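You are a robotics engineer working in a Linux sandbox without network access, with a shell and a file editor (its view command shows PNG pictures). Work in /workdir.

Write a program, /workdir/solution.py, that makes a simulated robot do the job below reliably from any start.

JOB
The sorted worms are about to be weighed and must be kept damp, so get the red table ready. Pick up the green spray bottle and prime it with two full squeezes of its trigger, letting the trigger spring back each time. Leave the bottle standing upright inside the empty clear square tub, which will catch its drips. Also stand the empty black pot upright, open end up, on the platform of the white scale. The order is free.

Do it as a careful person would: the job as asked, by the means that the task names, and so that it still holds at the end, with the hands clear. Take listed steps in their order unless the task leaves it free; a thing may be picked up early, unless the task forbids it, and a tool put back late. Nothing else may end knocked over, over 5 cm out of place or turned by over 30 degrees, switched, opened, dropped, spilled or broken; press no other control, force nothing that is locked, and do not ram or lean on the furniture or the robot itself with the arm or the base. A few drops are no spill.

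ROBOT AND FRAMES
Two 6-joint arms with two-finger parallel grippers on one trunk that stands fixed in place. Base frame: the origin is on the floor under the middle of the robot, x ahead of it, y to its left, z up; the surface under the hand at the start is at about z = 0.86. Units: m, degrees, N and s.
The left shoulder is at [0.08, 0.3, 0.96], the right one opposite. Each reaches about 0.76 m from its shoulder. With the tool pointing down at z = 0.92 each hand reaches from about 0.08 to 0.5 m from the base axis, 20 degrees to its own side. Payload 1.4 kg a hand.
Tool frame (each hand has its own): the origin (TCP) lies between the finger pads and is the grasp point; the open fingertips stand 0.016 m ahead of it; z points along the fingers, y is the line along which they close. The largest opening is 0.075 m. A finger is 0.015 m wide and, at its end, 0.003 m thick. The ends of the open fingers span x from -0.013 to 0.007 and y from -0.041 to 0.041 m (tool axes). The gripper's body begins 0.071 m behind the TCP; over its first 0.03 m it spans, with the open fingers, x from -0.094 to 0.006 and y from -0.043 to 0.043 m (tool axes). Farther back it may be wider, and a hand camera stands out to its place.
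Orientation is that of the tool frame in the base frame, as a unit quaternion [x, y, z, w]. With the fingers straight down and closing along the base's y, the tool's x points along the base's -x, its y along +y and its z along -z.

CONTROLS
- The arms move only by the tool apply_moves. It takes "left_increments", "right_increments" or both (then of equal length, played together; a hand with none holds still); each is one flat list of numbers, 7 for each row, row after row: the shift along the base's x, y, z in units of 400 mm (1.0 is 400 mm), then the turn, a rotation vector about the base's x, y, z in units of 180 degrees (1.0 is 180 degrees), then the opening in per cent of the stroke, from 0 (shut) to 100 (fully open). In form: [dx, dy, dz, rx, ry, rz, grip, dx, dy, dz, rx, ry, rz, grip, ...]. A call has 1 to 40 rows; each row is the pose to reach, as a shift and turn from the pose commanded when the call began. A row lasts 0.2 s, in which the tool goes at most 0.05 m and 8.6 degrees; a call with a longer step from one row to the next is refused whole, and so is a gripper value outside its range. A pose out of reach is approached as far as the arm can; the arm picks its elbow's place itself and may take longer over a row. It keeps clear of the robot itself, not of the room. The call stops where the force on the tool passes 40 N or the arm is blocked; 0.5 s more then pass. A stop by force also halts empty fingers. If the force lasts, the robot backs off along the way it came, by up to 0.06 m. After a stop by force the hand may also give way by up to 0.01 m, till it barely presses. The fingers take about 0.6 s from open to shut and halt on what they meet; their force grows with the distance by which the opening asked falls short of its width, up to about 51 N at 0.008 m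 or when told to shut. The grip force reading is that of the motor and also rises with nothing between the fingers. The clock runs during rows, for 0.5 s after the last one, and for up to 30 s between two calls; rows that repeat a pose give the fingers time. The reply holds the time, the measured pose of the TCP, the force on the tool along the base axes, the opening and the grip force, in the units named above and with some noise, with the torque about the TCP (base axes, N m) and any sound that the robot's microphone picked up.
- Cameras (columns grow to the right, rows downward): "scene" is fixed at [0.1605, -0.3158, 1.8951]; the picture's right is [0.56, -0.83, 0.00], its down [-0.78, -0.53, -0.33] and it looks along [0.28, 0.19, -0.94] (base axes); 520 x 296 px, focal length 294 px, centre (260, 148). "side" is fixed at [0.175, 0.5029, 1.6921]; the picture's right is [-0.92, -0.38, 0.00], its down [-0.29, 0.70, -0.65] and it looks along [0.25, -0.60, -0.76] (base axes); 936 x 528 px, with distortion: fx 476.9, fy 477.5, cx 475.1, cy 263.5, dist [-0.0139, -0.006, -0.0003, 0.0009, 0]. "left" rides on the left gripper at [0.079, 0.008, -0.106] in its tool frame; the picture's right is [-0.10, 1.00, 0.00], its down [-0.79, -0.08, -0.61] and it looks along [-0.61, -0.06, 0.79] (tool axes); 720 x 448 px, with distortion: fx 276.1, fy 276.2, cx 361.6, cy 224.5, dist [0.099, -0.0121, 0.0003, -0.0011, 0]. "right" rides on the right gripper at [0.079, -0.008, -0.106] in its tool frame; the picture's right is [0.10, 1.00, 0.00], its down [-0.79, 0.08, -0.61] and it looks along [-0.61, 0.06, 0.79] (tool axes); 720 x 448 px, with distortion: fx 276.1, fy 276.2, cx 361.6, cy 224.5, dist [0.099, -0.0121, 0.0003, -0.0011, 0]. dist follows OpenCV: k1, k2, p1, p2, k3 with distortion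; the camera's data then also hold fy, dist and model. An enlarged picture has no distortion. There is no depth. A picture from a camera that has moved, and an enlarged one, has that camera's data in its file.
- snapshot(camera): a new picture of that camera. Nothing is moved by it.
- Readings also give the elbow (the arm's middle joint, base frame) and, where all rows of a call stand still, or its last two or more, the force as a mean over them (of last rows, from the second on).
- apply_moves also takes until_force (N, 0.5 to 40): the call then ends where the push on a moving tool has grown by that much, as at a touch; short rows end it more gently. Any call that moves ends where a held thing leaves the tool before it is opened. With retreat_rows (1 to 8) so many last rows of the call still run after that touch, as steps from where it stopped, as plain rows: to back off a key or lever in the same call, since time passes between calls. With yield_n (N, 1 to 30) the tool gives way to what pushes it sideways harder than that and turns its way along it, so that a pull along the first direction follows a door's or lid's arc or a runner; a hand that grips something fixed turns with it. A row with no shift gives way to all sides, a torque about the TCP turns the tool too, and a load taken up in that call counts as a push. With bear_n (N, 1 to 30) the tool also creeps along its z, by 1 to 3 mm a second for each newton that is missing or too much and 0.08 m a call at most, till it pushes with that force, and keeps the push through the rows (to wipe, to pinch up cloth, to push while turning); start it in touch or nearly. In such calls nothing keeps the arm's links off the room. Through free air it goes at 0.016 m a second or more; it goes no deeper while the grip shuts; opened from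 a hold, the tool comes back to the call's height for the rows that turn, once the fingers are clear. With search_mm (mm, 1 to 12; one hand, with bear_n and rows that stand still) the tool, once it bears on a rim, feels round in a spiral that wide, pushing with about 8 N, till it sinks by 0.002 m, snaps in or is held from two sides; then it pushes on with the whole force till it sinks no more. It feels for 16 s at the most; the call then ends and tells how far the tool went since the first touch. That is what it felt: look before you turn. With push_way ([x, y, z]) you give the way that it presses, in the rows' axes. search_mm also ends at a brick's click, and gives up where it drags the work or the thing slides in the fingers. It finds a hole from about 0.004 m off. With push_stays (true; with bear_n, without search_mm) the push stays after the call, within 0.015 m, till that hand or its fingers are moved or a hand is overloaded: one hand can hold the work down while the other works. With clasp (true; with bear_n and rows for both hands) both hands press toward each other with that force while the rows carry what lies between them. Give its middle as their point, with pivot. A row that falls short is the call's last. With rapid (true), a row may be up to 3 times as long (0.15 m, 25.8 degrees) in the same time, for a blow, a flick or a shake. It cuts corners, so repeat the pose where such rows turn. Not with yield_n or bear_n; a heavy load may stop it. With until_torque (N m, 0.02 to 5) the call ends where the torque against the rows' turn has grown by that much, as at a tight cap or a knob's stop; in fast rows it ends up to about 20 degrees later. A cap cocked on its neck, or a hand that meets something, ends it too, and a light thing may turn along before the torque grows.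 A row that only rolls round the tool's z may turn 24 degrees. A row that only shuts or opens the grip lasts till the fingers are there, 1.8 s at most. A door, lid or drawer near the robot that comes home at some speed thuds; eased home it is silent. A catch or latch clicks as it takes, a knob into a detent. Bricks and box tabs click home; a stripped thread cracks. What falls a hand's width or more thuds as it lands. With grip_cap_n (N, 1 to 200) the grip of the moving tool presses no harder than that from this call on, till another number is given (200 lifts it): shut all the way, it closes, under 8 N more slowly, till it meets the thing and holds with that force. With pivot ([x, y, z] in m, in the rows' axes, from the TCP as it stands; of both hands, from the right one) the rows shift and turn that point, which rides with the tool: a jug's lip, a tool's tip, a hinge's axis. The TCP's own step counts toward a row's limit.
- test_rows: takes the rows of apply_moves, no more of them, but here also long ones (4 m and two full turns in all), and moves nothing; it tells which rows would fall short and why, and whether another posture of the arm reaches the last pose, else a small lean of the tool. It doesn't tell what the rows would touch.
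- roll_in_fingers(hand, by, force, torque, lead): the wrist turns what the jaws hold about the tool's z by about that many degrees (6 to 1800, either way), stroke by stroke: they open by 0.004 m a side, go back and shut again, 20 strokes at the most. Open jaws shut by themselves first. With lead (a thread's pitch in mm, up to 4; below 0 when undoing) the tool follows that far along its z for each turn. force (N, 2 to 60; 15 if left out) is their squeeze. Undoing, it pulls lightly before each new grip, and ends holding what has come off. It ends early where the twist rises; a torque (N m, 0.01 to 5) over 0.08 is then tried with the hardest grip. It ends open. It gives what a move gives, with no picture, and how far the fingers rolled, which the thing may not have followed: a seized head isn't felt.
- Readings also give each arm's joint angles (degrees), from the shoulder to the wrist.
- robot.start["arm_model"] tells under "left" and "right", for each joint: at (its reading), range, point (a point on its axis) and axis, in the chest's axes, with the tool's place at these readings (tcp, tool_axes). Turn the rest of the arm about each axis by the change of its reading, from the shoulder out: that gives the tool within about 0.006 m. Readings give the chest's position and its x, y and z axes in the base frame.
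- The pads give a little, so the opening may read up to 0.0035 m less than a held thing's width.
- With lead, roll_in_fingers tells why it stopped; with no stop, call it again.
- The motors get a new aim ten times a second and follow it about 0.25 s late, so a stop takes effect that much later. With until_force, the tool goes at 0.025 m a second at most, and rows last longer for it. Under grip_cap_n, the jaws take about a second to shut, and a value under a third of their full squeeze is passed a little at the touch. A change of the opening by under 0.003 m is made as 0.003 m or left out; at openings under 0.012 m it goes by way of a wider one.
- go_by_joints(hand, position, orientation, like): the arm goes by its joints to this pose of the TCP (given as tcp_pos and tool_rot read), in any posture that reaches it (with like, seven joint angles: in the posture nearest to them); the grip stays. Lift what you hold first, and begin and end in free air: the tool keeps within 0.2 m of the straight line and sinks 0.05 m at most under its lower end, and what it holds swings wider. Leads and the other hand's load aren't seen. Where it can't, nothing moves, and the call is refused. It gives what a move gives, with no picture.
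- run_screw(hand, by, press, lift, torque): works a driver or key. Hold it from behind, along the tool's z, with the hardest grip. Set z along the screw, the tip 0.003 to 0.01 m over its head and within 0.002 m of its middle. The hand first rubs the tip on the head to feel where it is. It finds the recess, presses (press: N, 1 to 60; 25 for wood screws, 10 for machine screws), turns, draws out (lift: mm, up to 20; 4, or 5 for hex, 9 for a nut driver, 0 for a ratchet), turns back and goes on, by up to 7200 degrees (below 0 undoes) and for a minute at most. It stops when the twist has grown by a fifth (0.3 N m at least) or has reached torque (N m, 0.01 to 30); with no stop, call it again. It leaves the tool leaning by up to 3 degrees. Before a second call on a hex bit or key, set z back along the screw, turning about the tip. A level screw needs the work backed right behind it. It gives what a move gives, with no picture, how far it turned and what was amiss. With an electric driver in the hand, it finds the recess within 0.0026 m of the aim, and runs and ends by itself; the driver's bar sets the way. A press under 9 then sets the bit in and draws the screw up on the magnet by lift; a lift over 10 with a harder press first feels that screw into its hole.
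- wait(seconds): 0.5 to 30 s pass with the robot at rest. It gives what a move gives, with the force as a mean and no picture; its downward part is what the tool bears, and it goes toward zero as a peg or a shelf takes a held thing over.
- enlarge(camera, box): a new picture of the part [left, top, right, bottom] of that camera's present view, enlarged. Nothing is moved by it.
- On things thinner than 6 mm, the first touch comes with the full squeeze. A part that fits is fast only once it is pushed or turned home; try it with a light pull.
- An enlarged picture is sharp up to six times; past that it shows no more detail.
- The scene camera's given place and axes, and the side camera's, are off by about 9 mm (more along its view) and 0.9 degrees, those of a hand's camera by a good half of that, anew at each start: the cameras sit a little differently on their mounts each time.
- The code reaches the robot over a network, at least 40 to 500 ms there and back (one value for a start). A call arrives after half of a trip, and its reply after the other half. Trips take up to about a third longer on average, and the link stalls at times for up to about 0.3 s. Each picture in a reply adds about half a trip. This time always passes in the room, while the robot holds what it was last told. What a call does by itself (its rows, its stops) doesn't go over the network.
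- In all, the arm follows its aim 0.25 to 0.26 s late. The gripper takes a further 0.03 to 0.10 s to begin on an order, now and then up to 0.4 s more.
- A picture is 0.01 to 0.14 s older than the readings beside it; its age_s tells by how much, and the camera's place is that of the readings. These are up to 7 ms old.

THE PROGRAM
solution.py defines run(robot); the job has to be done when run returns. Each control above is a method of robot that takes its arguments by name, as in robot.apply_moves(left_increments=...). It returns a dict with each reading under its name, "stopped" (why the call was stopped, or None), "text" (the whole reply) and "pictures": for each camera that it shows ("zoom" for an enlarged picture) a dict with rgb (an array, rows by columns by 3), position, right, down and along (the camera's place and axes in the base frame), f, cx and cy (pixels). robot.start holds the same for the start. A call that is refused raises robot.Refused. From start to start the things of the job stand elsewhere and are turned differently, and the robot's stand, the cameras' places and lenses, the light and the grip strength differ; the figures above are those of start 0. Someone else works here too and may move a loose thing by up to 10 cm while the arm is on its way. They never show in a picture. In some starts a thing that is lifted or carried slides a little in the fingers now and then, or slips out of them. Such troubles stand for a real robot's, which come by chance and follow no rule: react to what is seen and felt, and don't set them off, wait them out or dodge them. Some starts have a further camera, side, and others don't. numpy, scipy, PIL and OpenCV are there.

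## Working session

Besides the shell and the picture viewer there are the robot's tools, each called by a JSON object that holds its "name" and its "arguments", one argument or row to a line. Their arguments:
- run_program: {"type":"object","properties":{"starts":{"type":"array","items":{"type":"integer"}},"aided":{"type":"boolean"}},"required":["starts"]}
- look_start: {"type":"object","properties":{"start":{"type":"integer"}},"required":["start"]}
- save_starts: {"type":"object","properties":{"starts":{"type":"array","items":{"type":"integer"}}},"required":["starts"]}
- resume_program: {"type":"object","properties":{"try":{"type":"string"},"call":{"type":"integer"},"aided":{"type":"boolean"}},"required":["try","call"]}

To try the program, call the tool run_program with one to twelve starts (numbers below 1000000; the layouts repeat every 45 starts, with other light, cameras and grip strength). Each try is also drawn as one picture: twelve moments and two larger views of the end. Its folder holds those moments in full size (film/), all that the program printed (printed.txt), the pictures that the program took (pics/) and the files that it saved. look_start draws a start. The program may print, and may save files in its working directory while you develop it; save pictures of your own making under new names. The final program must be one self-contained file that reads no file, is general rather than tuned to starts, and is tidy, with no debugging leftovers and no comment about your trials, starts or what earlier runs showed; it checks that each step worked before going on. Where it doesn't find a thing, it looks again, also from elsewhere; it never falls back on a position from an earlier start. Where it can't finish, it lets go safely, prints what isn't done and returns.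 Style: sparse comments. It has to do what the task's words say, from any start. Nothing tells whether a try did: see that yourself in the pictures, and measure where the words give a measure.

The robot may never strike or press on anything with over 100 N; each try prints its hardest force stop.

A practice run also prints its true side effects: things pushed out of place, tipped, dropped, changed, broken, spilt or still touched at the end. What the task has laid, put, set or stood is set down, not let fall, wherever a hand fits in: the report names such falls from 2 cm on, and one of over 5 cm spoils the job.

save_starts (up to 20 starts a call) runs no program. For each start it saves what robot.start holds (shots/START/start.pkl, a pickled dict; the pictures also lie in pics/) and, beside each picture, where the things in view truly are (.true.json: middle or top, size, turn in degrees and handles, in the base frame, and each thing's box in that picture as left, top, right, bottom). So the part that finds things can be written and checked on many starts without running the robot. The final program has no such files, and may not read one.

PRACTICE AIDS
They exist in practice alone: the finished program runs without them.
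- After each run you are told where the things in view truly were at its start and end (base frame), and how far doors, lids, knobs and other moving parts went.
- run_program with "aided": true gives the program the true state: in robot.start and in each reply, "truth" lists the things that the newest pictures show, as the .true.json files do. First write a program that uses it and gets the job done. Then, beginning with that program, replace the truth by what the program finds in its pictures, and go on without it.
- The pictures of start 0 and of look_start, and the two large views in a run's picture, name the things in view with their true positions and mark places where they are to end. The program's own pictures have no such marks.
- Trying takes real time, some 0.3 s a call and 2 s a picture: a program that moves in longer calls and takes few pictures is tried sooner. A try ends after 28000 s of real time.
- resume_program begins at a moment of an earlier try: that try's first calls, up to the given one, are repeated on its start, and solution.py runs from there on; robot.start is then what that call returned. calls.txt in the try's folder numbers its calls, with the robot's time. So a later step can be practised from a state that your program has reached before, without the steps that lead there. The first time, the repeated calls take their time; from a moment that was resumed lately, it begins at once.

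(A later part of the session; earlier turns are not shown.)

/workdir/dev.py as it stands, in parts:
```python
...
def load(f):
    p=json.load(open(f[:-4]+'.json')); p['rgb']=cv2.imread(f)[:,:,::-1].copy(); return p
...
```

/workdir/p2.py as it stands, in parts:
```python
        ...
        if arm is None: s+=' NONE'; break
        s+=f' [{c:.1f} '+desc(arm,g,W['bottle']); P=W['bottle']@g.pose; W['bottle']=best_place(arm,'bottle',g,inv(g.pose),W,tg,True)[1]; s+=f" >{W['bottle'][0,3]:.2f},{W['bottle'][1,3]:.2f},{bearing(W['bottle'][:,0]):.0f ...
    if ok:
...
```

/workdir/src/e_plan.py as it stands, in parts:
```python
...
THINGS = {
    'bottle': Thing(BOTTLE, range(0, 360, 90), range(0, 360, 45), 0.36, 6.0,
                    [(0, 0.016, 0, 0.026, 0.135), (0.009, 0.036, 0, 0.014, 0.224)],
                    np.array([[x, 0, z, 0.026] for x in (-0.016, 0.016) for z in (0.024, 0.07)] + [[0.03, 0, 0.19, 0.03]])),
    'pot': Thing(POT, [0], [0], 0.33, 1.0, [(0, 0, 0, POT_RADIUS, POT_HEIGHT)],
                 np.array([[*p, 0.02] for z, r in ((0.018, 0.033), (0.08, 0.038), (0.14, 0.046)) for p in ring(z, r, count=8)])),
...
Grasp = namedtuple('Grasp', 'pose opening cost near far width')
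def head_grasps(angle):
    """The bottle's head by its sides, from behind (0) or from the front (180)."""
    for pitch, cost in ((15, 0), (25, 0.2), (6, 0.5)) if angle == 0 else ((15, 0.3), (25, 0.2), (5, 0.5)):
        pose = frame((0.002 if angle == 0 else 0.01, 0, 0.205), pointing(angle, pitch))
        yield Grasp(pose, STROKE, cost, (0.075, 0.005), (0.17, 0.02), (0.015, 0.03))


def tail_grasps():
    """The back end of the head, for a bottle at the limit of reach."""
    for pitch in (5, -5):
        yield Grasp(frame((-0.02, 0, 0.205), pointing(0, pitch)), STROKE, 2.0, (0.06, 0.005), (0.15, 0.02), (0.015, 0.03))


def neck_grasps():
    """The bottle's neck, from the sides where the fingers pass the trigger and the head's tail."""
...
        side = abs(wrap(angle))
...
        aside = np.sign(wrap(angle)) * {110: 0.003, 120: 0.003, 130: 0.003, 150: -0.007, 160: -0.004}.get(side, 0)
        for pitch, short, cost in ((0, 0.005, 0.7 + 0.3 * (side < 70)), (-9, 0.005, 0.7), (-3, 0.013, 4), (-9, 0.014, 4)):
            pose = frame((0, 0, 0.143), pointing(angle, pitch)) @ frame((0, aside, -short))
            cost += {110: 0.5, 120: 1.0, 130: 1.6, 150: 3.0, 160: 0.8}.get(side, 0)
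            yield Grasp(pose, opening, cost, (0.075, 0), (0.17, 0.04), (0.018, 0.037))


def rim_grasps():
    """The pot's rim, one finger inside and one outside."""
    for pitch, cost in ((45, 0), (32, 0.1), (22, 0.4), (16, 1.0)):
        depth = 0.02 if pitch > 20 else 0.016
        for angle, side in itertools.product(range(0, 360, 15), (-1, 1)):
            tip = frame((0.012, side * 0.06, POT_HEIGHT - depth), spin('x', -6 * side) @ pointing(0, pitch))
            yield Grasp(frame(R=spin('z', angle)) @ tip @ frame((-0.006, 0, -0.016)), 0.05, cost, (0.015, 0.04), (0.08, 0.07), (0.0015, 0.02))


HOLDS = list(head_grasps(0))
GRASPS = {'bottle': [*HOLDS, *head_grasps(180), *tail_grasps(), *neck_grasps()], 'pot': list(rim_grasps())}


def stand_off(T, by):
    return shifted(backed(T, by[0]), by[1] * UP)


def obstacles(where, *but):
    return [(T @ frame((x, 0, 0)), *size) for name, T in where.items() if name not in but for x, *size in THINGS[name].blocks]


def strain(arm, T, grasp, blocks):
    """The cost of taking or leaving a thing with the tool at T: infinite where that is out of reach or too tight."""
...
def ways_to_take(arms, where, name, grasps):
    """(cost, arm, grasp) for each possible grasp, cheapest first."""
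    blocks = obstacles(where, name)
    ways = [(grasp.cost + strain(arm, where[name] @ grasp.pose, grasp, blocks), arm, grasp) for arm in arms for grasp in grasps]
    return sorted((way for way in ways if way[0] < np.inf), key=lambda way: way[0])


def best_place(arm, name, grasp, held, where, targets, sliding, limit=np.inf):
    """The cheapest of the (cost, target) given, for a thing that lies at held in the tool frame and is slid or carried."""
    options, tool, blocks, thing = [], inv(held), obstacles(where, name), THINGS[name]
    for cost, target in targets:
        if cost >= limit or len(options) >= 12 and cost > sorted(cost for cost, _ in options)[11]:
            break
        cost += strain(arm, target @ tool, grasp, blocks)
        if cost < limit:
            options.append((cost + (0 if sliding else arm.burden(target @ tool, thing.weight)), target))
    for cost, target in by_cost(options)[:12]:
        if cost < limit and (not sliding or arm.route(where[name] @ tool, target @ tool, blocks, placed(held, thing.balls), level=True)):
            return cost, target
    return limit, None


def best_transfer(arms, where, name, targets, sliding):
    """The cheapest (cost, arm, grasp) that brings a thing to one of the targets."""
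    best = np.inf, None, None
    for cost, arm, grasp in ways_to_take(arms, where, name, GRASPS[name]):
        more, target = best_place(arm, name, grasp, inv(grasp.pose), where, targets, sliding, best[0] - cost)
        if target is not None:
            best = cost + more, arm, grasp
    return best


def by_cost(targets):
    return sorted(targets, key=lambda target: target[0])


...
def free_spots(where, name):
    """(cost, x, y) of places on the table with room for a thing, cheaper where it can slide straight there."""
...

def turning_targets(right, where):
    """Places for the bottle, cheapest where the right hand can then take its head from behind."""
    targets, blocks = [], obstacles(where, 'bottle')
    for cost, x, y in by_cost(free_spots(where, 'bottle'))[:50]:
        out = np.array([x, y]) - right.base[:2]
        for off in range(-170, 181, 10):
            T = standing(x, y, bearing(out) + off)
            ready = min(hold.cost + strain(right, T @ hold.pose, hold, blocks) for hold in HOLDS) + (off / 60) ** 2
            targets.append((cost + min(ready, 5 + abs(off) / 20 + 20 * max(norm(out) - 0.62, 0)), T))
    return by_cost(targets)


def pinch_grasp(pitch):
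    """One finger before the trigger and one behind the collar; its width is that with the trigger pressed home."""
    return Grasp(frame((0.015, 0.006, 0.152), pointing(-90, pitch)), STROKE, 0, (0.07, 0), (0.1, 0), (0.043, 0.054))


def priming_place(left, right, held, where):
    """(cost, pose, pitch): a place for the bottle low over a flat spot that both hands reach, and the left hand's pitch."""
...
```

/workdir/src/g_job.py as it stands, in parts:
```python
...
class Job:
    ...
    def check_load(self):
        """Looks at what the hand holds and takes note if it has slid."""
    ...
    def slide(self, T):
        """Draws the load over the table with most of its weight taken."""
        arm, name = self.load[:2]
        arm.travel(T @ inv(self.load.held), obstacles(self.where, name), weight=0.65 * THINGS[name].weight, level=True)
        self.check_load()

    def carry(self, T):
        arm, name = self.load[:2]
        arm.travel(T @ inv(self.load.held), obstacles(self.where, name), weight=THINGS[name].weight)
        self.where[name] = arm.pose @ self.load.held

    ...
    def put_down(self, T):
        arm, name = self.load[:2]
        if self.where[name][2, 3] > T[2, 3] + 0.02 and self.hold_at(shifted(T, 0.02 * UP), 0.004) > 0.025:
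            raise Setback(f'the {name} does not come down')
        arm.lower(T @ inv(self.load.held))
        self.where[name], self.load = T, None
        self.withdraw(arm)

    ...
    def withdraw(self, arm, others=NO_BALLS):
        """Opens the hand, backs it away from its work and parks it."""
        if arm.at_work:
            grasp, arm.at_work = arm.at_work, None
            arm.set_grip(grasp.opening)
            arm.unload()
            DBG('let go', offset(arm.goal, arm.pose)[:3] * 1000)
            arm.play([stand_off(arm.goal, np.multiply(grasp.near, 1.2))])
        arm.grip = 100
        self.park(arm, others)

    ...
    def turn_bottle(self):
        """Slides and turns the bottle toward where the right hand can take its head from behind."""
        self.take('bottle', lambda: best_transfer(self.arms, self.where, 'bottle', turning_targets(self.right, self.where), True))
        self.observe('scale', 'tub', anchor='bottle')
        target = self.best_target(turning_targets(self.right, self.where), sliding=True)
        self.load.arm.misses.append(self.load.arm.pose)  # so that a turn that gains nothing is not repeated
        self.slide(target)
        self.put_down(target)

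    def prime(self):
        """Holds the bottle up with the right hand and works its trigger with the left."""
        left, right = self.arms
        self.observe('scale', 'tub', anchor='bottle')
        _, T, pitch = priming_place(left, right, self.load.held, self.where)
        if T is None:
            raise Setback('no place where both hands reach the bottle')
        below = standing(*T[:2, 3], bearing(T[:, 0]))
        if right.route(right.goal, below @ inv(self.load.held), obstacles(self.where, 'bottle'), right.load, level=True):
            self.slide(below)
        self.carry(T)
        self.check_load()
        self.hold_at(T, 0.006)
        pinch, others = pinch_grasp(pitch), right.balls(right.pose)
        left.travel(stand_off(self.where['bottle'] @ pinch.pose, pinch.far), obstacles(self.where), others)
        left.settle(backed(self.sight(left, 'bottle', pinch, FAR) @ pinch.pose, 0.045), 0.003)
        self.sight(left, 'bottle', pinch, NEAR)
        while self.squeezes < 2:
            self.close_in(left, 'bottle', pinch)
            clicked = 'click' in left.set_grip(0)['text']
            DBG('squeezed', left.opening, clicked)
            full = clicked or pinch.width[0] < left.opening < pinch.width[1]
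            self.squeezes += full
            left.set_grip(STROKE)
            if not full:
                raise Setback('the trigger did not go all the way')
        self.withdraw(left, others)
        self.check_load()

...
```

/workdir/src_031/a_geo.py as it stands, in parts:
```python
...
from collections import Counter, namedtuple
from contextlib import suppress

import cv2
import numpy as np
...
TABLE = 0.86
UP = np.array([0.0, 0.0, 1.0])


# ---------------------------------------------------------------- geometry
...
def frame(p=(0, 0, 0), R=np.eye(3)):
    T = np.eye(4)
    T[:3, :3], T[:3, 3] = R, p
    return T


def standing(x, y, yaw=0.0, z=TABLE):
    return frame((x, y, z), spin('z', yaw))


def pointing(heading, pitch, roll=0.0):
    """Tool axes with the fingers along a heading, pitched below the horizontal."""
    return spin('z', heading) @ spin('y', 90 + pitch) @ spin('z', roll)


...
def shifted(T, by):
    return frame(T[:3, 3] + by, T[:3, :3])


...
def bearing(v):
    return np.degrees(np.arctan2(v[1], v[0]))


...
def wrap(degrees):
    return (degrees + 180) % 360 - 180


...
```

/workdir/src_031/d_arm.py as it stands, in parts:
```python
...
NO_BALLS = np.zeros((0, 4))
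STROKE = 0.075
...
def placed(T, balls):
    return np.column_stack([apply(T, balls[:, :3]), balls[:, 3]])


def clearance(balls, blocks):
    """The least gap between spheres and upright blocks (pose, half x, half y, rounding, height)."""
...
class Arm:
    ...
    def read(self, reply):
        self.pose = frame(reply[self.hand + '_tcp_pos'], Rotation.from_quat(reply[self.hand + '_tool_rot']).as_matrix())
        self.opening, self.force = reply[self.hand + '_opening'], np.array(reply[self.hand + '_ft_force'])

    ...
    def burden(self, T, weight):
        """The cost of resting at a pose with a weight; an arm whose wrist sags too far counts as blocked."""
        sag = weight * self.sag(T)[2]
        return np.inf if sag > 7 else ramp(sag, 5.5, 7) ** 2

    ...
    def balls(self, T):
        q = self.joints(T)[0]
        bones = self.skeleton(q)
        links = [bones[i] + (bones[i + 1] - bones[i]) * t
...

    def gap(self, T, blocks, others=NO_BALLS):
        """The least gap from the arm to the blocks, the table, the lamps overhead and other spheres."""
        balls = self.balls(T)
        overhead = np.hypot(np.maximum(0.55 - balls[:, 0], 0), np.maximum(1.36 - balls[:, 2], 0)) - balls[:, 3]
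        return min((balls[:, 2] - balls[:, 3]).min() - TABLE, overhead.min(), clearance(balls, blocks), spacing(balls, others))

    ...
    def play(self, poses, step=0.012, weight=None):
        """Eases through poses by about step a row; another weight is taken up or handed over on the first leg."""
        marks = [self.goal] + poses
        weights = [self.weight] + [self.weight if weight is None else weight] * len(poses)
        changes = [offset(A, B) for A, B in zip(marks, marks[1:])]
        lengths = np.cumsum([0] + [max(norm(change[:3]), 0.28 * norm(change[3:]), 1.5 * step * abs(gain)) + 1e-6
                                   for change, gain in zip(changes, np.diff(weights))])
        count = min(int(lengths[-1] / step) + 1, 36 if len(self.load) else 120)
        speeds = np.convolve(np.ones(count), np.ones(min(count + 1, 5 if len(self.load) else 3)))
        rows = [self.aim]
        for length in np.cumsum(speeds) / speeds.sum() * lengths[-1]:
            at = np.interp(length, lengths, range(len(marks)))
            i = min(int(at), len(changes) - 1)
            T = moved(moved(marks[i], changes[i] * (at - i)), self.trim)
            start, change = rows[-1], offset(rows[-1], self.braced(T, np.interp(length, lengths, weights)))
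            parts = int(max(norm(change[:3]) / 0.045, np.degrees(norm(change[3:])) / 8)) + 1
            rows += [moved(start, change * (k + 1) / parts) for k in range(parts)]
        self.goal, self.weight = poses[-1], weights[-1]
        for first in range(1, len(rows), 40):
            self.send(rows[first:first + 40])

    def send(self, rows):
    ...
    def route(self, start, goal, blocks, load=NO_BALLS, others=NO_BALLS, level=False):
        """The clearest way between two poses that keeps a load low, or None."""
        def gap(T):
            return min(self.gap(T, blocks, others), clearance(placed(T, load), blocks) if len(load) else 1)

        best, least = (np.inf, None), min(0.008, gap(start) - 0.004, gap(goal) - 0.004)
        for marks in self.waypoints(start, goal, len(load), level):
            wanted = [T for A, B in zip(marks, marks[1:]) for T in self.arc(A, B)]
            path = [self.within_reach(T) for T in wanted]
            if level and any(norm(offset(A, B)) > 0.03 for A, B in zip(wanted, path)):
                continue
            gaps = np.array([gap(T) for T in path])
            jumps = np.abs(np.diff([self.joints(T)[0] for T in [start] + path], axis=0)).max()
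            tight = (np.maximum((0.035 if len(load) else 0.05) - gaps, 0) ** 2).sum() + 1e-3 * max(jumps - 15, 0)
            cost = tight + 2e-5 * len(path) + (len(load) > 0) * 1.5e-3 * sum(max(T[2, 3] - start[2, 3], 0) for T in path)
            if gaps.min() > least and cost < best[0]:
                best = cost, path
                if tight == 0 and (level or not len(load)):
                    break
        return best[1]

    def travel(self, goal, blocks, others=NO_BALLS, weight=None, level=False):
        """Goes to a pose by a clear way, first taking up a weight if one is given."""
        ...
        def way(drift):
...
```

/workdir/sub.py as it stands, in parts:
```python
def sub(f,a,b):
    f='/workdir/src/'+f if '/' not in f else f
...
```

View /workdir/view/m.jpg

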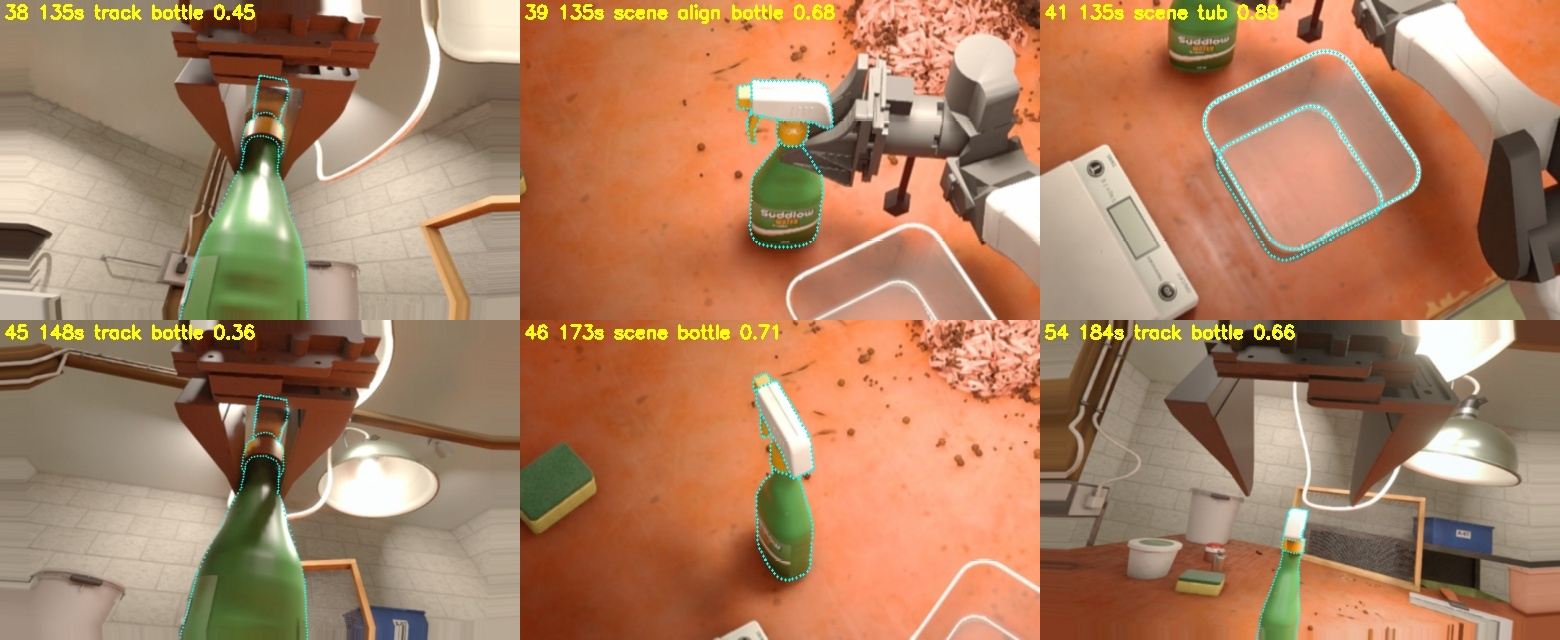

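```bash
cd /workdir && python3 - <<'EOF'
from sub import sub
sub('d_arm.py','''    def gap(self, T, blocks, others=NO_BALLS):
''','''    def gap(self, T, blocks, others=NO_BALLS, table=TABLE):
''')
sub('d_arm.py',"min((balls[:, 2] - balls[:, 3]).min() - TABLE,","min((balls[:, 2] - balls[:, 3]).min() - table,")
sub('d_arm.py','''            return min(self.gap(T, blocks, others), clearance(placed(T, load), blocks) if len(load) else 1)

        best, least = (np.inf, None), min(0.008, gap(start) - 0.004, gap(goal) - 0.004)
''','''            return min(self.gap(T, blocks, others, 0 if level else TABLE), clearance(placed(T, load), blocks) if len(load) else 1)

        best, ends = (np.inf, None), (gap(start) - 0.004, gap(goal) - 0.004)
''')
sub('d_arm.py','''            if gaps.min() > least and cost < best[0]:
''','''            steps = np.arange(len(path))
            needed = np.minimum(ends[0] + 0.004 * steps, ends[1] + 0.004 * steps[::-1]).clip(None, 0.016 if len(load) else 0.01)
            if (gaps > needed).all() and cost < best[0]:
''')
sub('e_plan.py','''def neck_grasps():
    """The bottle's neck, from the sides where the fingers pass the trigger and the head's tail."""
    for angle in (*range(-130, 131, 10), *range(150, 211, 10)):
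        side = abs(wrap(angle))
        opening = STROKE if side > 140 or side < 50 else 0.052 if side < 95 else 0.042
        aside = np.sign(wrap(angle)) * {110: 0.003, 120: 0.003, 130: 0.003, 150: -0.007, 160: -0.004}.get(side, 0)
        for pitch, short, cost in ((0, 0.005, 0.7 + 0.3 * (side < 70)), (-9, 0.005, 0.7), (-3, 0.013, 4), (-9, 0.014, 4)):
            pose = frame((0, 0, 0.143), pointing(angle, pitch)) @ frame((0, aside, -short))
            cost += {110: 0.5, 120: 1.0, 130: 1.6, 150: 3.0, 160: 0.8}.get(side, 0)
            yield Grasp(pose, opening, cost, (0.075, 0), (0.17, 0.04), (0.018, 0.037))
''','''def neck_grasps(angle):
    """The bottle's neck, with the fingers passing the trigger and the head's tail; at full reach, with their tips."""
    side = abs(angle)
    opening = STROKE if side > 140 or side < 50 else 0.052 if side < 95 else 0.042
    aside = np.sign(angle) * {110: 0.003, 120: 0.003, 130: 0.003, 150: -0.007, 160: -0.004}.get(side, 0)
    for pitch, short, cost in ((0, 0.005, 0.7 + 0.4 * (10 < side < 70)), (-9, 0.005, 0.8), (-3, 0.013, 4), (-9, 0.014, 4)):
        pose = frame((0, 0, 0.143), pointing(angle, pitch)) @ frame((0, aside, -short))
        cost += {110: 0.5, 120: 1.2, 130: 2.5, 140: np.inf, 150: 3.0, 160: 0.8}.get(side, 0)
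        yield Grasp(pose, opening, cost, (0.08, 0), (0.17, 0.04), (0.018, 0.037))
''')
sub('e_plan.py','''HOLDS = list(head_grasps(0))
GRASPS = {'bottle': [*HOLDS, *head_grasps(180), *tail_grasps(), *neck_grasps()], 'pot': list(rim_grasps())}
''','''ANGLES = range(-170, 181, 10)
HOLDS, NECKS = list(head_grasps(0)), {angle: list(neck_grasps(angle)) for angle in ANGLES}
GRASPS = {'bottle': sum(NECKS.values(), [*HOLDS, *head_grasps(180), *tail_grasps()]), 'pot': list(rim_grasps())}
''')
sub('e_plan.py',"yield Grasp(pose, STROKE, cost, (0.075, 0.005),","yield Grasp(pose, STROKE, cost, (0.08, 0.005),")
sub('e_plan.py',"0.05, cost, (0.015, 0.04), (0.08, 0.07)","0.05, cost, (0.018, 0.046), (0.08, 0.07)")
sub('e_plan.py',"STROKE, 0, (0.07, 0), (0.1, 0)","STROKE, 0, (0.085, 0), (0.1, 0)")
sub('e_plan.py',"STROKE, 2.0, (0.06, 0.005)","STROKE, 2.0, (0.07, 0.005)")
sub('g_job.py',"stand_off(arm.goal, np.multiply(grasp.near, 1.2))","stand_off(arm.goal, grasp.near)")
s=open('src/e_plan.py').read()
a=s.index('def best_place'); b=s.index('def best_transfer')
s=s[:a]+'''def best_place(arm, name, grasp, held, where, targets, sliding, limit=np.inf):
    """The cheapest of the (cost, target) given, for a thing that lies at held in the tool frame; sliding is preferred."""
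    options, tool, blocks, thing = [], inv(held), obstacles(where, name), THINGS[name]
    for cost, target in targets:
        if cost >= limit or len(options) >= 40 and cost > sorted(cost for cost, _ in options)[11]:
            break
        cost += strain(arm, target @ tool, grasp, blocks)
        if cost < limit:
            options.append((cost, target))
    best = min([(limit, None)] + [(cost + arm.burden(T @ tool, thing.weight) + 5 * sliding, T) for cost, T in options], key=first)
    for cost, target in by_cost(options)[:12 * sliding]:
        if cost < best[0] and arm.route(where[name] @ tool, target @ tool, blocks, placed(held, thing.balls), level=True):
            return cost, target
    return best


'''+s[b:]
a=s.index('def turning_targets'); b=s.index('def pinch_grasp')
s=s[:a]+'''def turning_targets(right, where):
    """Places for the bottle, cheapest where the right hand can take its head from behind, at once or after more turns."""
    targets, blocks, neck, offs = [], obstacles(where, 'bottle'), NECKS[0][0], np.array(ANGLES)
    angle_costs = np.array([[NECKS[-wrap(off - heading)][0].cost for off in offs] for heading in offs])
    for cost, x, y in by_cost(free_spots(where, 'bottle'))[:140]:
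        out = np.array([x, y]) - right.base[:2]
        poses = [standing(x, y, bearing(out) + off) for off in offs]
        ready = np.array([min(hold.cost + strain(right, T @ hold.pose, hold, blocks) for hold in HOLDS) for T in poses])
        rest = np.where(ready < 2, ready + (offs / 60) ** 2, 14 + abs(offs) / 20 + 20 * max(norm(out) - 0.62, 0))
        sweep = np.array([strain(right, T @ neck.pose, neck, blocks) for T in poses])
        for _, i, j in itertools.product(range(2), *[np.flatnonzero(sweep < np.inf)] * 2):
            turn = 3 + angle_costs[i] + sweep[i] + 2 * sweep[min(i, j):max(i, j) + 1].max()
            rest = np.minimum(rest, turn + np.roll(rest, i - j))
        targets += zip(cost + rest, poses)
    return by_cost(targets)


'''+s[b:]
s=s.replace('''def by_cost(targets):
    return sorted(targets, key=lambda target: target[0])
''','''def by_cost(options):
    return sorted(options, key=first)
''').replace("key=lambda way: way[0])","key=first)")
open('src/e_plan.py','w').write(s)
sub('a_geo.py','from contextlib import suppress\n','from contextlib import suppress\nfrom operator import itemgetter\n')
sub('a_geo.py','UP = np.array([0.0, 0.0, 1.0])\n','UP = np.array([0.0, 0.0, 1.0])\nfirst, second = itemgetter(0), itemgetter(1)\n')
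sub('d_arm.py','''        for first in range(1, len(rows), 40):
            self.send(rows[first:first + 40])''','''        for i in range(1, len(rows), 40):
            self.send(rows[i:i + 40])''')
sub('g_job.py','''        """Draws the load over the table with most of its weight taken."""
        arm, name = self.load[:2]
        arm.travel(T @ inv(self.load.held), obstacles(self.where, name), weight=0.65 * THINGS[name].weight, level=True)
        self.check_load()
''','''        """Draws the load over the table with most of its weight taken, and tells whether there was a way for that."""
        arm, name = self.load[:2]
        goal, blocks = T @ inv(self.load.held), obstacles(self.where, name)
        if not arm.route(arm.goal, goal, blocks, arm.load, level=True):
            return False
        arm.travel(goal, blocks, weight=0.65 * THINGS[name].weight, level=True)
        self.check_load()
        return True
''')
sub('g_job.py','''        self.slide(target)
        self.put_down(target)
''','''        if not self.slide(target):
            self.carry(shifted(target, 0.03 * UP))
            self.check_load()
        self.put_down(target)
''')
sub('g_job.py','''        below = standing(*T[:2, 3], bearing(T[:, 0]))
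        if right.route(right.goal, below @ inv(self.load.held), obstacles(self.where, 'bottle'), right.load, level=True):
            self.slide(below)
''','''        self.slide(standing(*T[:2, 3], bearing(T[:, 0])))
''')
s=open('p2.py').read()
s=s.replace("P=W['bottle']@g.pose; W['bottle']=best_place","P=W['bottle']@g.pose; B=obstacles(W,'bottle'); W['bottle']=best_place").replace("arm.misses.append(P)","sl=arm.route(P,W['bottle']@g.pose,B,placed(inv(g.pose),THINGS['bottle'].balls),level=True); s+='' if sl else '^CARRY' if arm.route(P,shifted(W['bottle']@g.pose,.03*UP),B,placed(inv(g.pose),THINGS['bottle'].balls)) else '^NOROUTE'; arm.misses.append(P)")
open('p2.py','w').write(s)
EOF
grep -n "lambda item\|lambda guess" src/*.py | wc -l
export OMP_NUM_THREADS=1 OPENBLAS_NUM_THREADS=1; (timeout 570 python3 p2.py 'range(0,42,2)' > /tmp/pa.txt 2>&1 & timeout 570 python3 p2.py 'range(1,42,2)' > /tmp/pb.txt 2>&1; wait); cat /tmp/pa.txt /tmp/pb.txt | sort -n | cut -d' ' -f2- | cut -c1-220
```

```text
5
0 ok 1 d0.68 al  74 [1.0 r z0.14 a-70 h4 >0.72,-0.27,23] prime 1.0 0.04 slid tub 0.0 pot 0.0 5s
1 ok 1 d0.77 al  71 [3.1 r z0.14 a-70 h1 >0.72,-0.18,30] prime 0.9 0.04 slid tub 0.0 pot 0.4 7s
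2 ok 2 d0.78 al 103 [14.2 r z0.14 a-100 h3 >0.60,-0.42,87] [2.6 r z0.14 a-50 h50 >0.57,-0.42,47] prime 5.3 0.04 CARRY tub 0.0 pot 0.0 7s
3 ok 2 d0.72 al 172 [9.3 r z0.14 a-160 h12 >0.54,-0.12,131] [1.7 l z0.20 a-180 h-8 >0.48,-0.03,83] prime 0.7 0.04 slid tub 0.0 pot 0.1 10s
4 ok 1 d0.59 al -90 [1.3 r z0.14 a70 h-20 >0.48,-0.06,-0] prime 0.7 0.04 slid tub 0.0 pot 0.4 4s
6 ok 1 d0.64 al 121 [2.6 l z0.20 a-180 h-7 >0.54,-0.09,84] prime 0.8 0.04 slid tub 0.0 pot 2.0 7s
7 ok 1 d0.55 al -77 [0.1 l z0.20 a0 h-17 >0.56,-0.07,4] prime 0.7 0.04 slid tub 0.0 pot 0.0 6s
8 ok 1 d0.77 al -43 [5.1 r z0.14 a50 h7 >0.69,-0.18,-29] prime 2.0 0.04 slid tub 0.0 pot 0.1 4s
9 ok 1 d0.77 al -25 [0.2 l z0.20 a0 h24 >0.63,0.09,24] prime 0.9 0.04 slid tub 0.0 pot 0.0 5s
10 ok 0 d0.63 al  57 prime 0.8 0.04 slid tub 0.0 pot 0.0 0s
11 ok 1 d0.55 al-117 [0.7 l z0.20 a0 h-56 >0.56,-0.08,14] prime 0.7 0.04 slid tub 0.0 pot 0.0 4s
12 ok 0 d0.67 al -13 prime 0.9 0.04 slid tub 0.0 pot 0.4 1s
13 ok 2 d0.65 al-177 [10.1 r z0.14 a120 h-58 >0.63,-0.42,-82] [1.4 r z0.14 a90 h20 >0.63,-0.42,-52] prime 1.4 0.04 slid tub 0.0 pot 0.0 9s
14 ok 0 d0.60 al -30 prime 0.8 0.04 slid tub 0.0 pot 0.1 1s
15 ok 2 d0.65 al 102 [21.5 r z0.14 a-130 h-28 >0.69,-0.15,93] [7.1 r z0.14 a-100 h-20 >0.72,-0.24,45] prime 3.6 0.04 slid tub 0.0 pot 0.1 12s
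16 ok 1 d0.69 al-102 [2.1 r z0.14 a100 h-2 >0.69,-0.15,-37] prime 1.1 0.04 slid tub 0.0 pot 0.0 4s
17 ok 1 d0.68 al 122 [3.7 r z0.14 a-70 h52 >0.74,-0.26,23] prime 1.7 0.04 slid tub 0.0 pot 0.0 5s
18 ok 1 d0.74 al  80 [1.0 r z0.14 a-70 h10 >0.69,-0.06,41] prime 0.8 0.04 slid tub 0.0 pot 0.1 6s
20 ok 0 d0.63 al  58 prime 0.7 0.04 slid tub 0.0 pot 0.1 1s
21 ok 0 d0.64 al -22 prime 1.5 0.04 slid tub 0.0 pot 0.4 2s
22 ok 0 d0.67 al -24 prime 1.3 0.04 slid tub 0.0 pot 0.0 1s
23 ok 2 d0.69 al-174 [6.1 r z0.20 a-180 h6 >0.51,-0.00,-96] [1.3 r z0.14 a80 h-50 >0.54,0.06,7] prime 0.7 0.04 slid tub 0.0 pot 0.4 11s
24 ok 1 d0.68 al  82 [1.6 r z0.14 a-90 h-8 >0.60,-0.15,56] prime 0.8 0.04 slid tub 0.0 pot 0.1 3s
25 ok 0 d0.63 al   5 prime 2.7 0.06 slid tub 0.0 pot 0.4 1s
26 ok 1 d0.68 al-126 [3.0 r z0.14 a90 h-36 >0.69,-0.18,-29] prime 1.8 0.04 slid tub 0.0 pot 0.1 5s
27 ok 1 d0.68 al -73 [0.9 r z0.14 a70 h-3 >0.71,-0.10,-3] prime 1.0 0.04 slid tub 0.0 pot 0.0 4s
28 ok 0 d0.69 al  39 prime 0.9 0.04 slid tub 0.0 pot 0.4 2s
29 ok 1 d0.68 al  87 [4.0 r z0.14 a-30 h57 >0.72,-0.21,-12] prime 1.1 0.04 slid tub 0.0 pot 0.0 5s
30 ok 1 d0.67 al 159 [7.2 r z0.14 a-100 h60 >0.69,-0.30,50] prime 1.1 0.04 slid tub 0.0 pot 0.0 5s
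31 ok 1 d0.69 al -41 [2.2 l z0.20 a0 h9 >0.69,0.03,8] prime 1.9 0.04 slid tub 0.0 pot 0.0 3s
32 ok 0 d0.61 al  -1 prime 0.8 0.04 slid tub 0.0 pot 2.5 2s
33 ok 1 d0.68 al  76 [1.9 r z0.14 a-90 h-14 >0.51,-0.09,75] prime 0.7 0.04 slid tub 0.0 pot 0.4 4s
34 ok 1 d0.77 al  13 [5.2 r z0.20 a0 h13 >0.63,-0.09,10] prime 0.7 0.04 slid tub 0.0 pot 1.7 6s
36 ok 1 d0.68 al 133 [2.6 r z0.14 a-90 h44 >0.57,-0.39,50] prime 2.2 0.04 slid tub 0.0 pot 0.1 5s
37 ok 2 d0.69 al-170 [7.5 r z0.20 a-180 h10 >0.57,-0.42,117] [1.8 r z0.14 a-90 h40 >0.48,-0.42,34] prime 4.7 0.04 CARRY tub 0.0 pot 2.0 12s
38 ok 1 d0.61 al-168 [4.4 r z0.14 a110 h-58 >0.60,-0.33,-63] prime 1.0 0.04 slid tub 0.0 pot 0.1 6s
40 ok 1 d0.77 al-107 [7.7 r z0.14 a100 h-7 >0.72,-0.33,-43] prime 3.0 0.04 slid tub 0.0 pot 0.1 3s
41 ok 1 d0.65 al -81 [1.8 r z0.14 a60 h-21 >0.72,-0.33,-13] prime 1.3 0.04 slid tub 0.0 pot 0.0 4s
42 ok 1 d0.64 al  96 [1.2 r z0.14 a-90 h6 >0.67,-0.12,57] prime 0.8 0.04 slid tub 0.0 pot 1.0 7s
43 ok 1 d0.67 al  73 [1.8 r z0.14 a-20 h53 >0.63,-0.42,-2] prime 4.6 0.04 slid tub 0.0 pot 2.0 10s
44 ok 1 d0.65 al -91 [1.0 l z0.14 a10 h-30 >0.63,-0.03,5] prime 0.8 0.04 slid tub 0.0 pot 1.8 7s
50 ok 1 d0.59 al-122 [1.0 r z0.14 a80 h-42 >0.63,-0.13,-13] prime 0.8 0.04 slid tub 0.0 pot 0.1 7s
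```

```bash
cd /workdir && wc -l src/*.py && cat src/a_geo.py src/b_vis.py
```

```text
   89 src/a_geo.py
  213 src/b_vis.py
   66 src/c_shapes.py
  344 src/d_arm.py
  183 src/e_plan.py
  111 src/f_eyes.py
  331 src/g_job.py
   49 src/z_debug.py
 1386 total
"""Prime the spray bottle, stand it in the tub, and stand the pot on the scale."""
import itertools
from collections import Counter, namedtuple
from contextlib import suppress
from operator import itemgetter

import cv2
import numpy as np
from numpy.linalg import inv, norm
from scipy.spatial import ConvexHull
from scipy.spatial.transform import Rotation

TABLE = 0.86
UP = np.array([0.0, 0.0, 1.0])
first, second = itemgetter(0), itemgetter(1)


# ---------------------------------------------------------------- geometry

def spin(axis, degrees):
    c, s = np.cos(np.radians(degrees)), np.sin(np.radians(degrees))
    return np.array({'x': [[1, 0, 0], [0, c, -s], [0, s, c]],
                     'y': [[c, 0, s], [0, 1, 0], [-s, 0, c]],
                     'z': [[c, -s, 0], [s, c, 0], [0, 0, 1]]}[axis], float)


def from_rotvec(w):
    return cv2.Rodrigues(np.array(w, float))[0]


def to_rotvec(R):
    return Rotation.from_matrix(R[:3, :3]).as_rotvec()


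def frame(p=(0, 0, 0), R=np.eye(3)):
    T = np.eye(4)
    T[:3, :3], T[:3, 3] = R, p
    return T


def standing(x, y, yaw=0.0, z=TABLE):
    return frame((x, y, z), spin('z', yaw))


def pointing(heading, pitch, roll=0.0):
    """Tool axes with the fingers along a heading, pitched below the horizontal."""
    return spin('z', heading) @ spin('y', 90 + pitch) @ spin('z', roll)


def apply(T, points):
    return np.asarray(points) @ T[:3, :3].T + T[:3, 3]


def shifted(T, by):
    return frame(T[:3, 3] + by, T[:3, :3])


def about(point, R):
    return frame(point - R @ point, R)


def offset(A, B):
    """Shift and turn (radians) that take pose A to pose B."""
    return np.r_[B[:3, 3] - A[:3, 3], to_rotvec(B[:3, :3] @ A[:3, :3].T)]


def moved(T, by):
    return frame(T[:3, 3] + by[:3], from_rotvec(by[3:]) @ T[:3, :3])


def apart(A, B):
    return norm(A[:2, 3] - B[:2, 3])


def bearing(v):
    return np.degrees(np.arctan2(v[1], v[0]))


def tilt(T):
    return np.degrees(np.arccos(np.clip(T[2, 2], -1, 1)))


def wrap(degrees):
    return (degrees + 180) % 360 - 180


def ramp(value, low, high):
    return np.clip((value - low) / (high - low), 0, 1)


# ---------------------------------------------------------------- pictures

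ANY, GREEN, ORANGE, WHITE, DARK, WIRE = range(6)


class View:
    """A picture as an undistorted pinhole camera, with a map for each colour."""

    def __init__(self, picture, pose=None):
        rgb, self.f = np.ascontiguousarray(picture['rgb'][..., :3]), picture['f']
        self.centre = np.array([picture['cx'], picture['cy']]) - 0.5
        self.size = np.array(rgb.shape[1::-1])
        self.valid = np.pad(np.ones(self.size[::-1] - 6, np.uint8), 3)
        if picture.get('dist') is not None:
            lens, ideal = (np.array([[self.f, 0, self.centre[0]], [0, fy, self.centre[1]], [0, 0, 1]])
                           for fy in (picture.get('fy', self.f), self.f))
            maps = cv2.initUndistortRectifyMap(lens, np.array(picture['dist'], float), None, ideal, rgb.shape[1::-1], cv2.CV_32FC2)
            rgb, self.valid = sample(rgb, maps[0]), sample(self.valid, maps[0]) * self.valid
        self.pose = camera_pose(picture) if pose is None else pose
        self.rgb = cv2.GaussianBlur(rgb.astype(np.float32), (0, 0), 0.7)
        r, g, b = cv2.split(self.rgb + 4)
        light, green, blue = np.maximum(r, g), g / r, b / r
        yellow = green - 0.28 - 0.74 * blue
        pale = b / (r + 26)
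        ridge = ramp(pale - cv2.morphologyEx(pale, cv2.MORPH_OPEN, np.ones((5, 5))), 0.012, 0.045)
        self.maps = {
            GREEN: ramp(yellow, 0.1, 0.4) * ramp(green, 0.5, 0.9),
            ORANGE: (np.maximum(ramp(yellow, 0.03, 0.13), ramp(blue, 0.14, 0.07))
                     * ramp(r, 70, 110) * ramp(green, 1.0, 0.8) * ramp(blue, 0.5, 0.3)),
            WHITE: ramp(blue, 0.35, 0.55) * ramp(light, 55, 95) * ramp(yellow, 0.2, 0.1),
            DARK: ramp(light, 120, 50) * ramp(green, 0.28, 0.45),
            WIRE: cv2.dilate(ridge, np.ones((3, 3)))}

    def project(self, points):
        local = (points - self.pose[:3, 3]) @ self.pose[:3, :3]
        return self.centre + self.f * local[..., :2] / np.maximum(local[..., 2:], 0.01)

    def pixel(self, point):
        """The size of a pixel at a point."""
        return max((point - self.pose[:3, 3]) @ self.pose[:3, 2], 0.05) / self.f

    def inside(self, pixels):
        at = np.clip(pixels, 0, self.size - 1).astype(int)
        return self.valid[at[..., 1], at[..., 0]] > 0


def camera_pose(picture):
    axes = np.column_stack([picture[k] for k in ('right', 'down', 'along')])
    return frame(picture['position'], Rotation.from_matrix(axes).as_matrix())


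def sample(image, pixels):
    return cv2.remap(image, pixels.astype(np.float32), None, cv2.INTER_LINEAR, borderMode=cv2.BORDER_REPLICATE)


class Shape:
    """Coloured convex parts and free lines, whose outline can be drawn for any camera."""

    def __init__(self, parts=(), lines=()):
        self.parts = [(np.array(points, float), colour) for points, colour in parts]
        self.lines = [(np.array(points, float), colour) for points, colour in lines]
        self.planes = [np.unique(ConvexHull(points).equations.round(6), axis=0) for points, _ in self.parts]
        self.points = np.vstack([points for points, _ in self.parts + self.lines])
        self.middle = (self.points.min(0) + self.points.max(0)) / 2
        self.radius = norm(self.points - self.middle, axis=1).max()

    def outline(self, view, T, spacing):
        """Visible outline points (own frame), their outward normals in the picture, and their colours."""
        chains = []
        for points, colour in self.parts:
            hull = cv2.convexHull(view.project(apply(T, points)).astype(np.float32), returnPoints=False)[:, 0]
            chains.append((points[np.r_[hull, hull[0]]], colour))
        found = []
        for index, (chain, colour) in enumerate(chains + self.lines):
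            steps = np.diff(view.project(apply(T, chain)), axis=0)
            length = norm(steps, axis=1) + 1e-9
            ends = np.cumsum(length)
            at = np.arange(min(spacing, ends[-1]) / 2, ends[-1], max(spacing, ends[-1] / 300))
            i = np.searchsorted(ends, at)
            points = chain[i + 1] + (chain[i] - chain[i + 1]) * ((ends[i] - at) / length[i])[:, None]
            normals = steps[i, ::-1] * [1, -1] / length[i, None]
            found.append(np.column_stack([points, normals, np.tile([colour, index], (len(i), 1))]))
        found = np.vstack(found)
        eye = apply(inv(T), view.pose[:3, 3])
        outward = found[:, 3:5] @ view.pose[:3, :2].T @ T[:3, :3]
        rays = found[:, :3] + 0.0008 * outward - eye
        seen = np.ones(len(found), bool)
        for index, planes in enumerate(self.planes):
            slope = rays @ planes[:, :3].T + 1e-12
            t = -(planes[:, :3] @ eye + planes[:, 3]) / slope
            enter, leave = np.where(slope < 0, t, 0).max(1), np.where(slope > 0, t, 9).min(1)
            hides = (enter < 1 - 0.003 / norm(rays, axis=1)) | (found[:, 5] == self.parts[index][1])
            seen &= ~((enter < leave) & hides & (found[:, 6] != index))
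        return found[seen, :3], found[seen, 3:5], found[seen, 5].astype(int)


def edge_strength(view, pixels, normals, colours, reach, width):
    """For each outline point, how much each step along its normal looks like its edge or line."""
    pad = width + 4
    line = pixels[:, None] + np.arange(-reach - pad, reach + pad + 1)[:, None] * normals[:, None]
    along = normals[:, None, ::-1] * [1, -1]
    rgb = sum(sample(view.rgb, line + k * along) for k in (-2, 0, 2)) / 3

    def at(profile, k):
        return profile[:, pad - 1 + k:profile.shape[1] - pad + 1 + k]

    contrast = norm(at(rgb, 1) - at(rgb, -1), axis=2) / (6 + 0.05 * at(rgb, 0).max(2))
    blue = rgb[..., 2] / (rgb[..., 0] + 30)
    ridge = np.maximum(at(blue, 0) - np.maximum(at(blue, width), at(blue, -width)), 0) / 0.025
    contrast = np.where(colours[:, None] == WIRE, ridge, contrast)
    peak = (contrast[:, 1:-1] >= contrast[:, :-2]) & (contrast[:, 1:-1] > contrast[:, 2:])
    strength = contrast ** 2 / (1 + contrast ** 2)
    for colour in set(colours) - {ANY, WIRE}:
        rows = colours == colour
        share = sample(view.maps[colour], line[rows])
        strength[rows] *= 0.2 + 0.8 * at(share, -2) * (1 - 0.7 * at(share, 3))
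    return strength[:, 1:-1] * peak * view.inside(at(line, 0))[:, 1:-1]


def fit(shape, views, T, spread, reach, prior=None, pivot=(0, 0, 0)):
    """Moves a pose until the shape's outline lies on the pictures' edges; gives the pose and its match (0 to 1).

    spread holds the doubt of the prior pose at the shape's pivot, in x, y, z (m) and about them (degrees).
    """
    prior, pivot = T if prior is None else prior, frame(pivot)
    stiffness = np.diag(1 / np.r_[spread[:3], np.radians(spread[3:])] ** 2)
    pixel = min(view.pixel(apply(T, shape.middle)) for view in views)
    blur, last = max(reach / pixel / 2, 1.5), False
    while True:
        span = int(2.5 * blur) + 2
        steps = np.arange(-span, span + 1)
        jacobians, strengths, count = [], [], 0
        for view in views:
            size = view.pixel(apply(T, shape.middle))
            points, normals, colours = shape.outline(view, T, max(2.5, 0.003 / size))
            world = apply(T, points)
            pixels = view.project(world)
            keep = view.inside(pixels)
            count += len(keep)
            if keep.sum() < 8:
                continue
            world, pixels, normals = world[keep], pixels[keep], normals[keep]
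            push = np.column_stack([view.f * normals, -((pixels - view.centre) * normals).sum(1)]) @ view.pose[:3, :3].T
            push /= ((world - view.pose[:3, 3]) @ view.pose[:3, 2])[:, None]
            jacobians.append(np.column_stack([push, np.cross(world - (T @ pivot)[:3, 3], push)]))
            strengths.append(edge_strength(view, pixels, normals, colours[keep], span, int(np.clip(0.004 / size, 2, 8))))
        if not jacobians:
            return T, 0.0
        J, strength = np.vstack(jacobians), np.vstack(strengths)
        change, strayed = np.zeros(6), offset(prior @ pivot, T @ pivot)
        if last:
            match = (strength * np.exp(-steps ** 2 / 8)).max(1).sum() / max(len(J), min(0.4 * count, 80))
            return T, match - 0.003 * strayed @ stiffness @ strayed
        for _ in range(6):
            weights = strength * np.exp(-(steps - (J @ change)[:, None]) ** 2 / (2 * blur ** 2))
            total = weights.sum(1) + 1e-9
            trust = total / (total + 0.15) / (blur ** 2 * 6)
            change = np.linalg.solve(J.T @ (J * trust[:, None]) + stiffness,
                                     J.T @ (trust * (weights @ steps) / total) - stiffness @ strayed)
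        T, last, blur = moved(T @ pivot, change) @ inv(pivot), blur < 1.3, max(blur * 0.7, 1.2)


def scan(shape, view, T, shifts, step):
    """How well the outline parts the picture's colours when the pose is shifted by each of shifts."""
    size = view.pixel(apply(T, shape.middle))
    points, normals, colours = shape.outline(view, T, max(2.5, 0.008 / size))
    pixels = view.project(apply(T, points) + shifts[:, None])
    seen = view.inside(pixels) & (colours != ANY)
    across, scores = normals * max(1.5, 0.5 * step / size), np.zeros(pixels.shape[:2])
    for colour in set(colours) - {ANY}:
        pick, image = colours == colour, view.maps[colour]
        at, side = pixels[:, pick], across[pick]
        if colour == WIRE:
            scores[:, pick] = sample(image, at) - (sample(image, at - 3 * side) + sample(image, at + 3 * side)) / 2
        else:
            scores[:, pick] = sample(image, at - side) - sample(image, at + side)
    return (scores * seen).sum(1) / np.maximum(seen.sum(1), min(0.6 * len(points), 45) + 1)


def grid(half, step, heights=(0.0,)):
    line = np.arange(-half, half + 1e-6, step)
    return np.array(list(itertools.product(line, line, heights)))


def likely_places(shape, view, low, high, z, yaws, count):
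    """The best few upright poses within a rectangle of the table."""
    found, shifts = [], grid(0.06, 0.008)
    for x, y in itertools.product(*(np.arange(a + 0.06, b + 0.06, 0.12) for a, b in zip(low, high))):
        if (np.abs(view.project(apply(standing(x, y, 0, z), shape.middle)) - view.size / 2) < view.size / 2 + 30).all():
            for yaw in yaws:
                scores = scan(shape, view, standing(x, y, yaw, z), shifts, 0.008)
                found.append((scores.max(), shifted(standing(x, y, yaw, z), shifts[scores.argmax()])))
    places = []
    for score, T in sorted(found, key=lambda item: -item[0]):
        if len(places) < count and score > 0.04 and all(apart(T, other) > 0.04 for other in places):
            places.append(T)
    return places


def best_fit(shape, views, starts, *how):
    return max((fit(shape, views, T, *how) for T in starts), key=lambda item: item[1])


def turned(T, degrees):
    return T @ frame(R=spin('z', degrees))


def on_level(view, shape, T, z):
    """Slides a pose along the line of sight until its base is at height z."""
    ray = apply(T, shape.middle) - view.pose[:3, 3]
    return standing(*(T[:3, 3] + ray * (z - T[2, 3]) / ray[2])[:2], bearing(T[:, 0]), z)
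```

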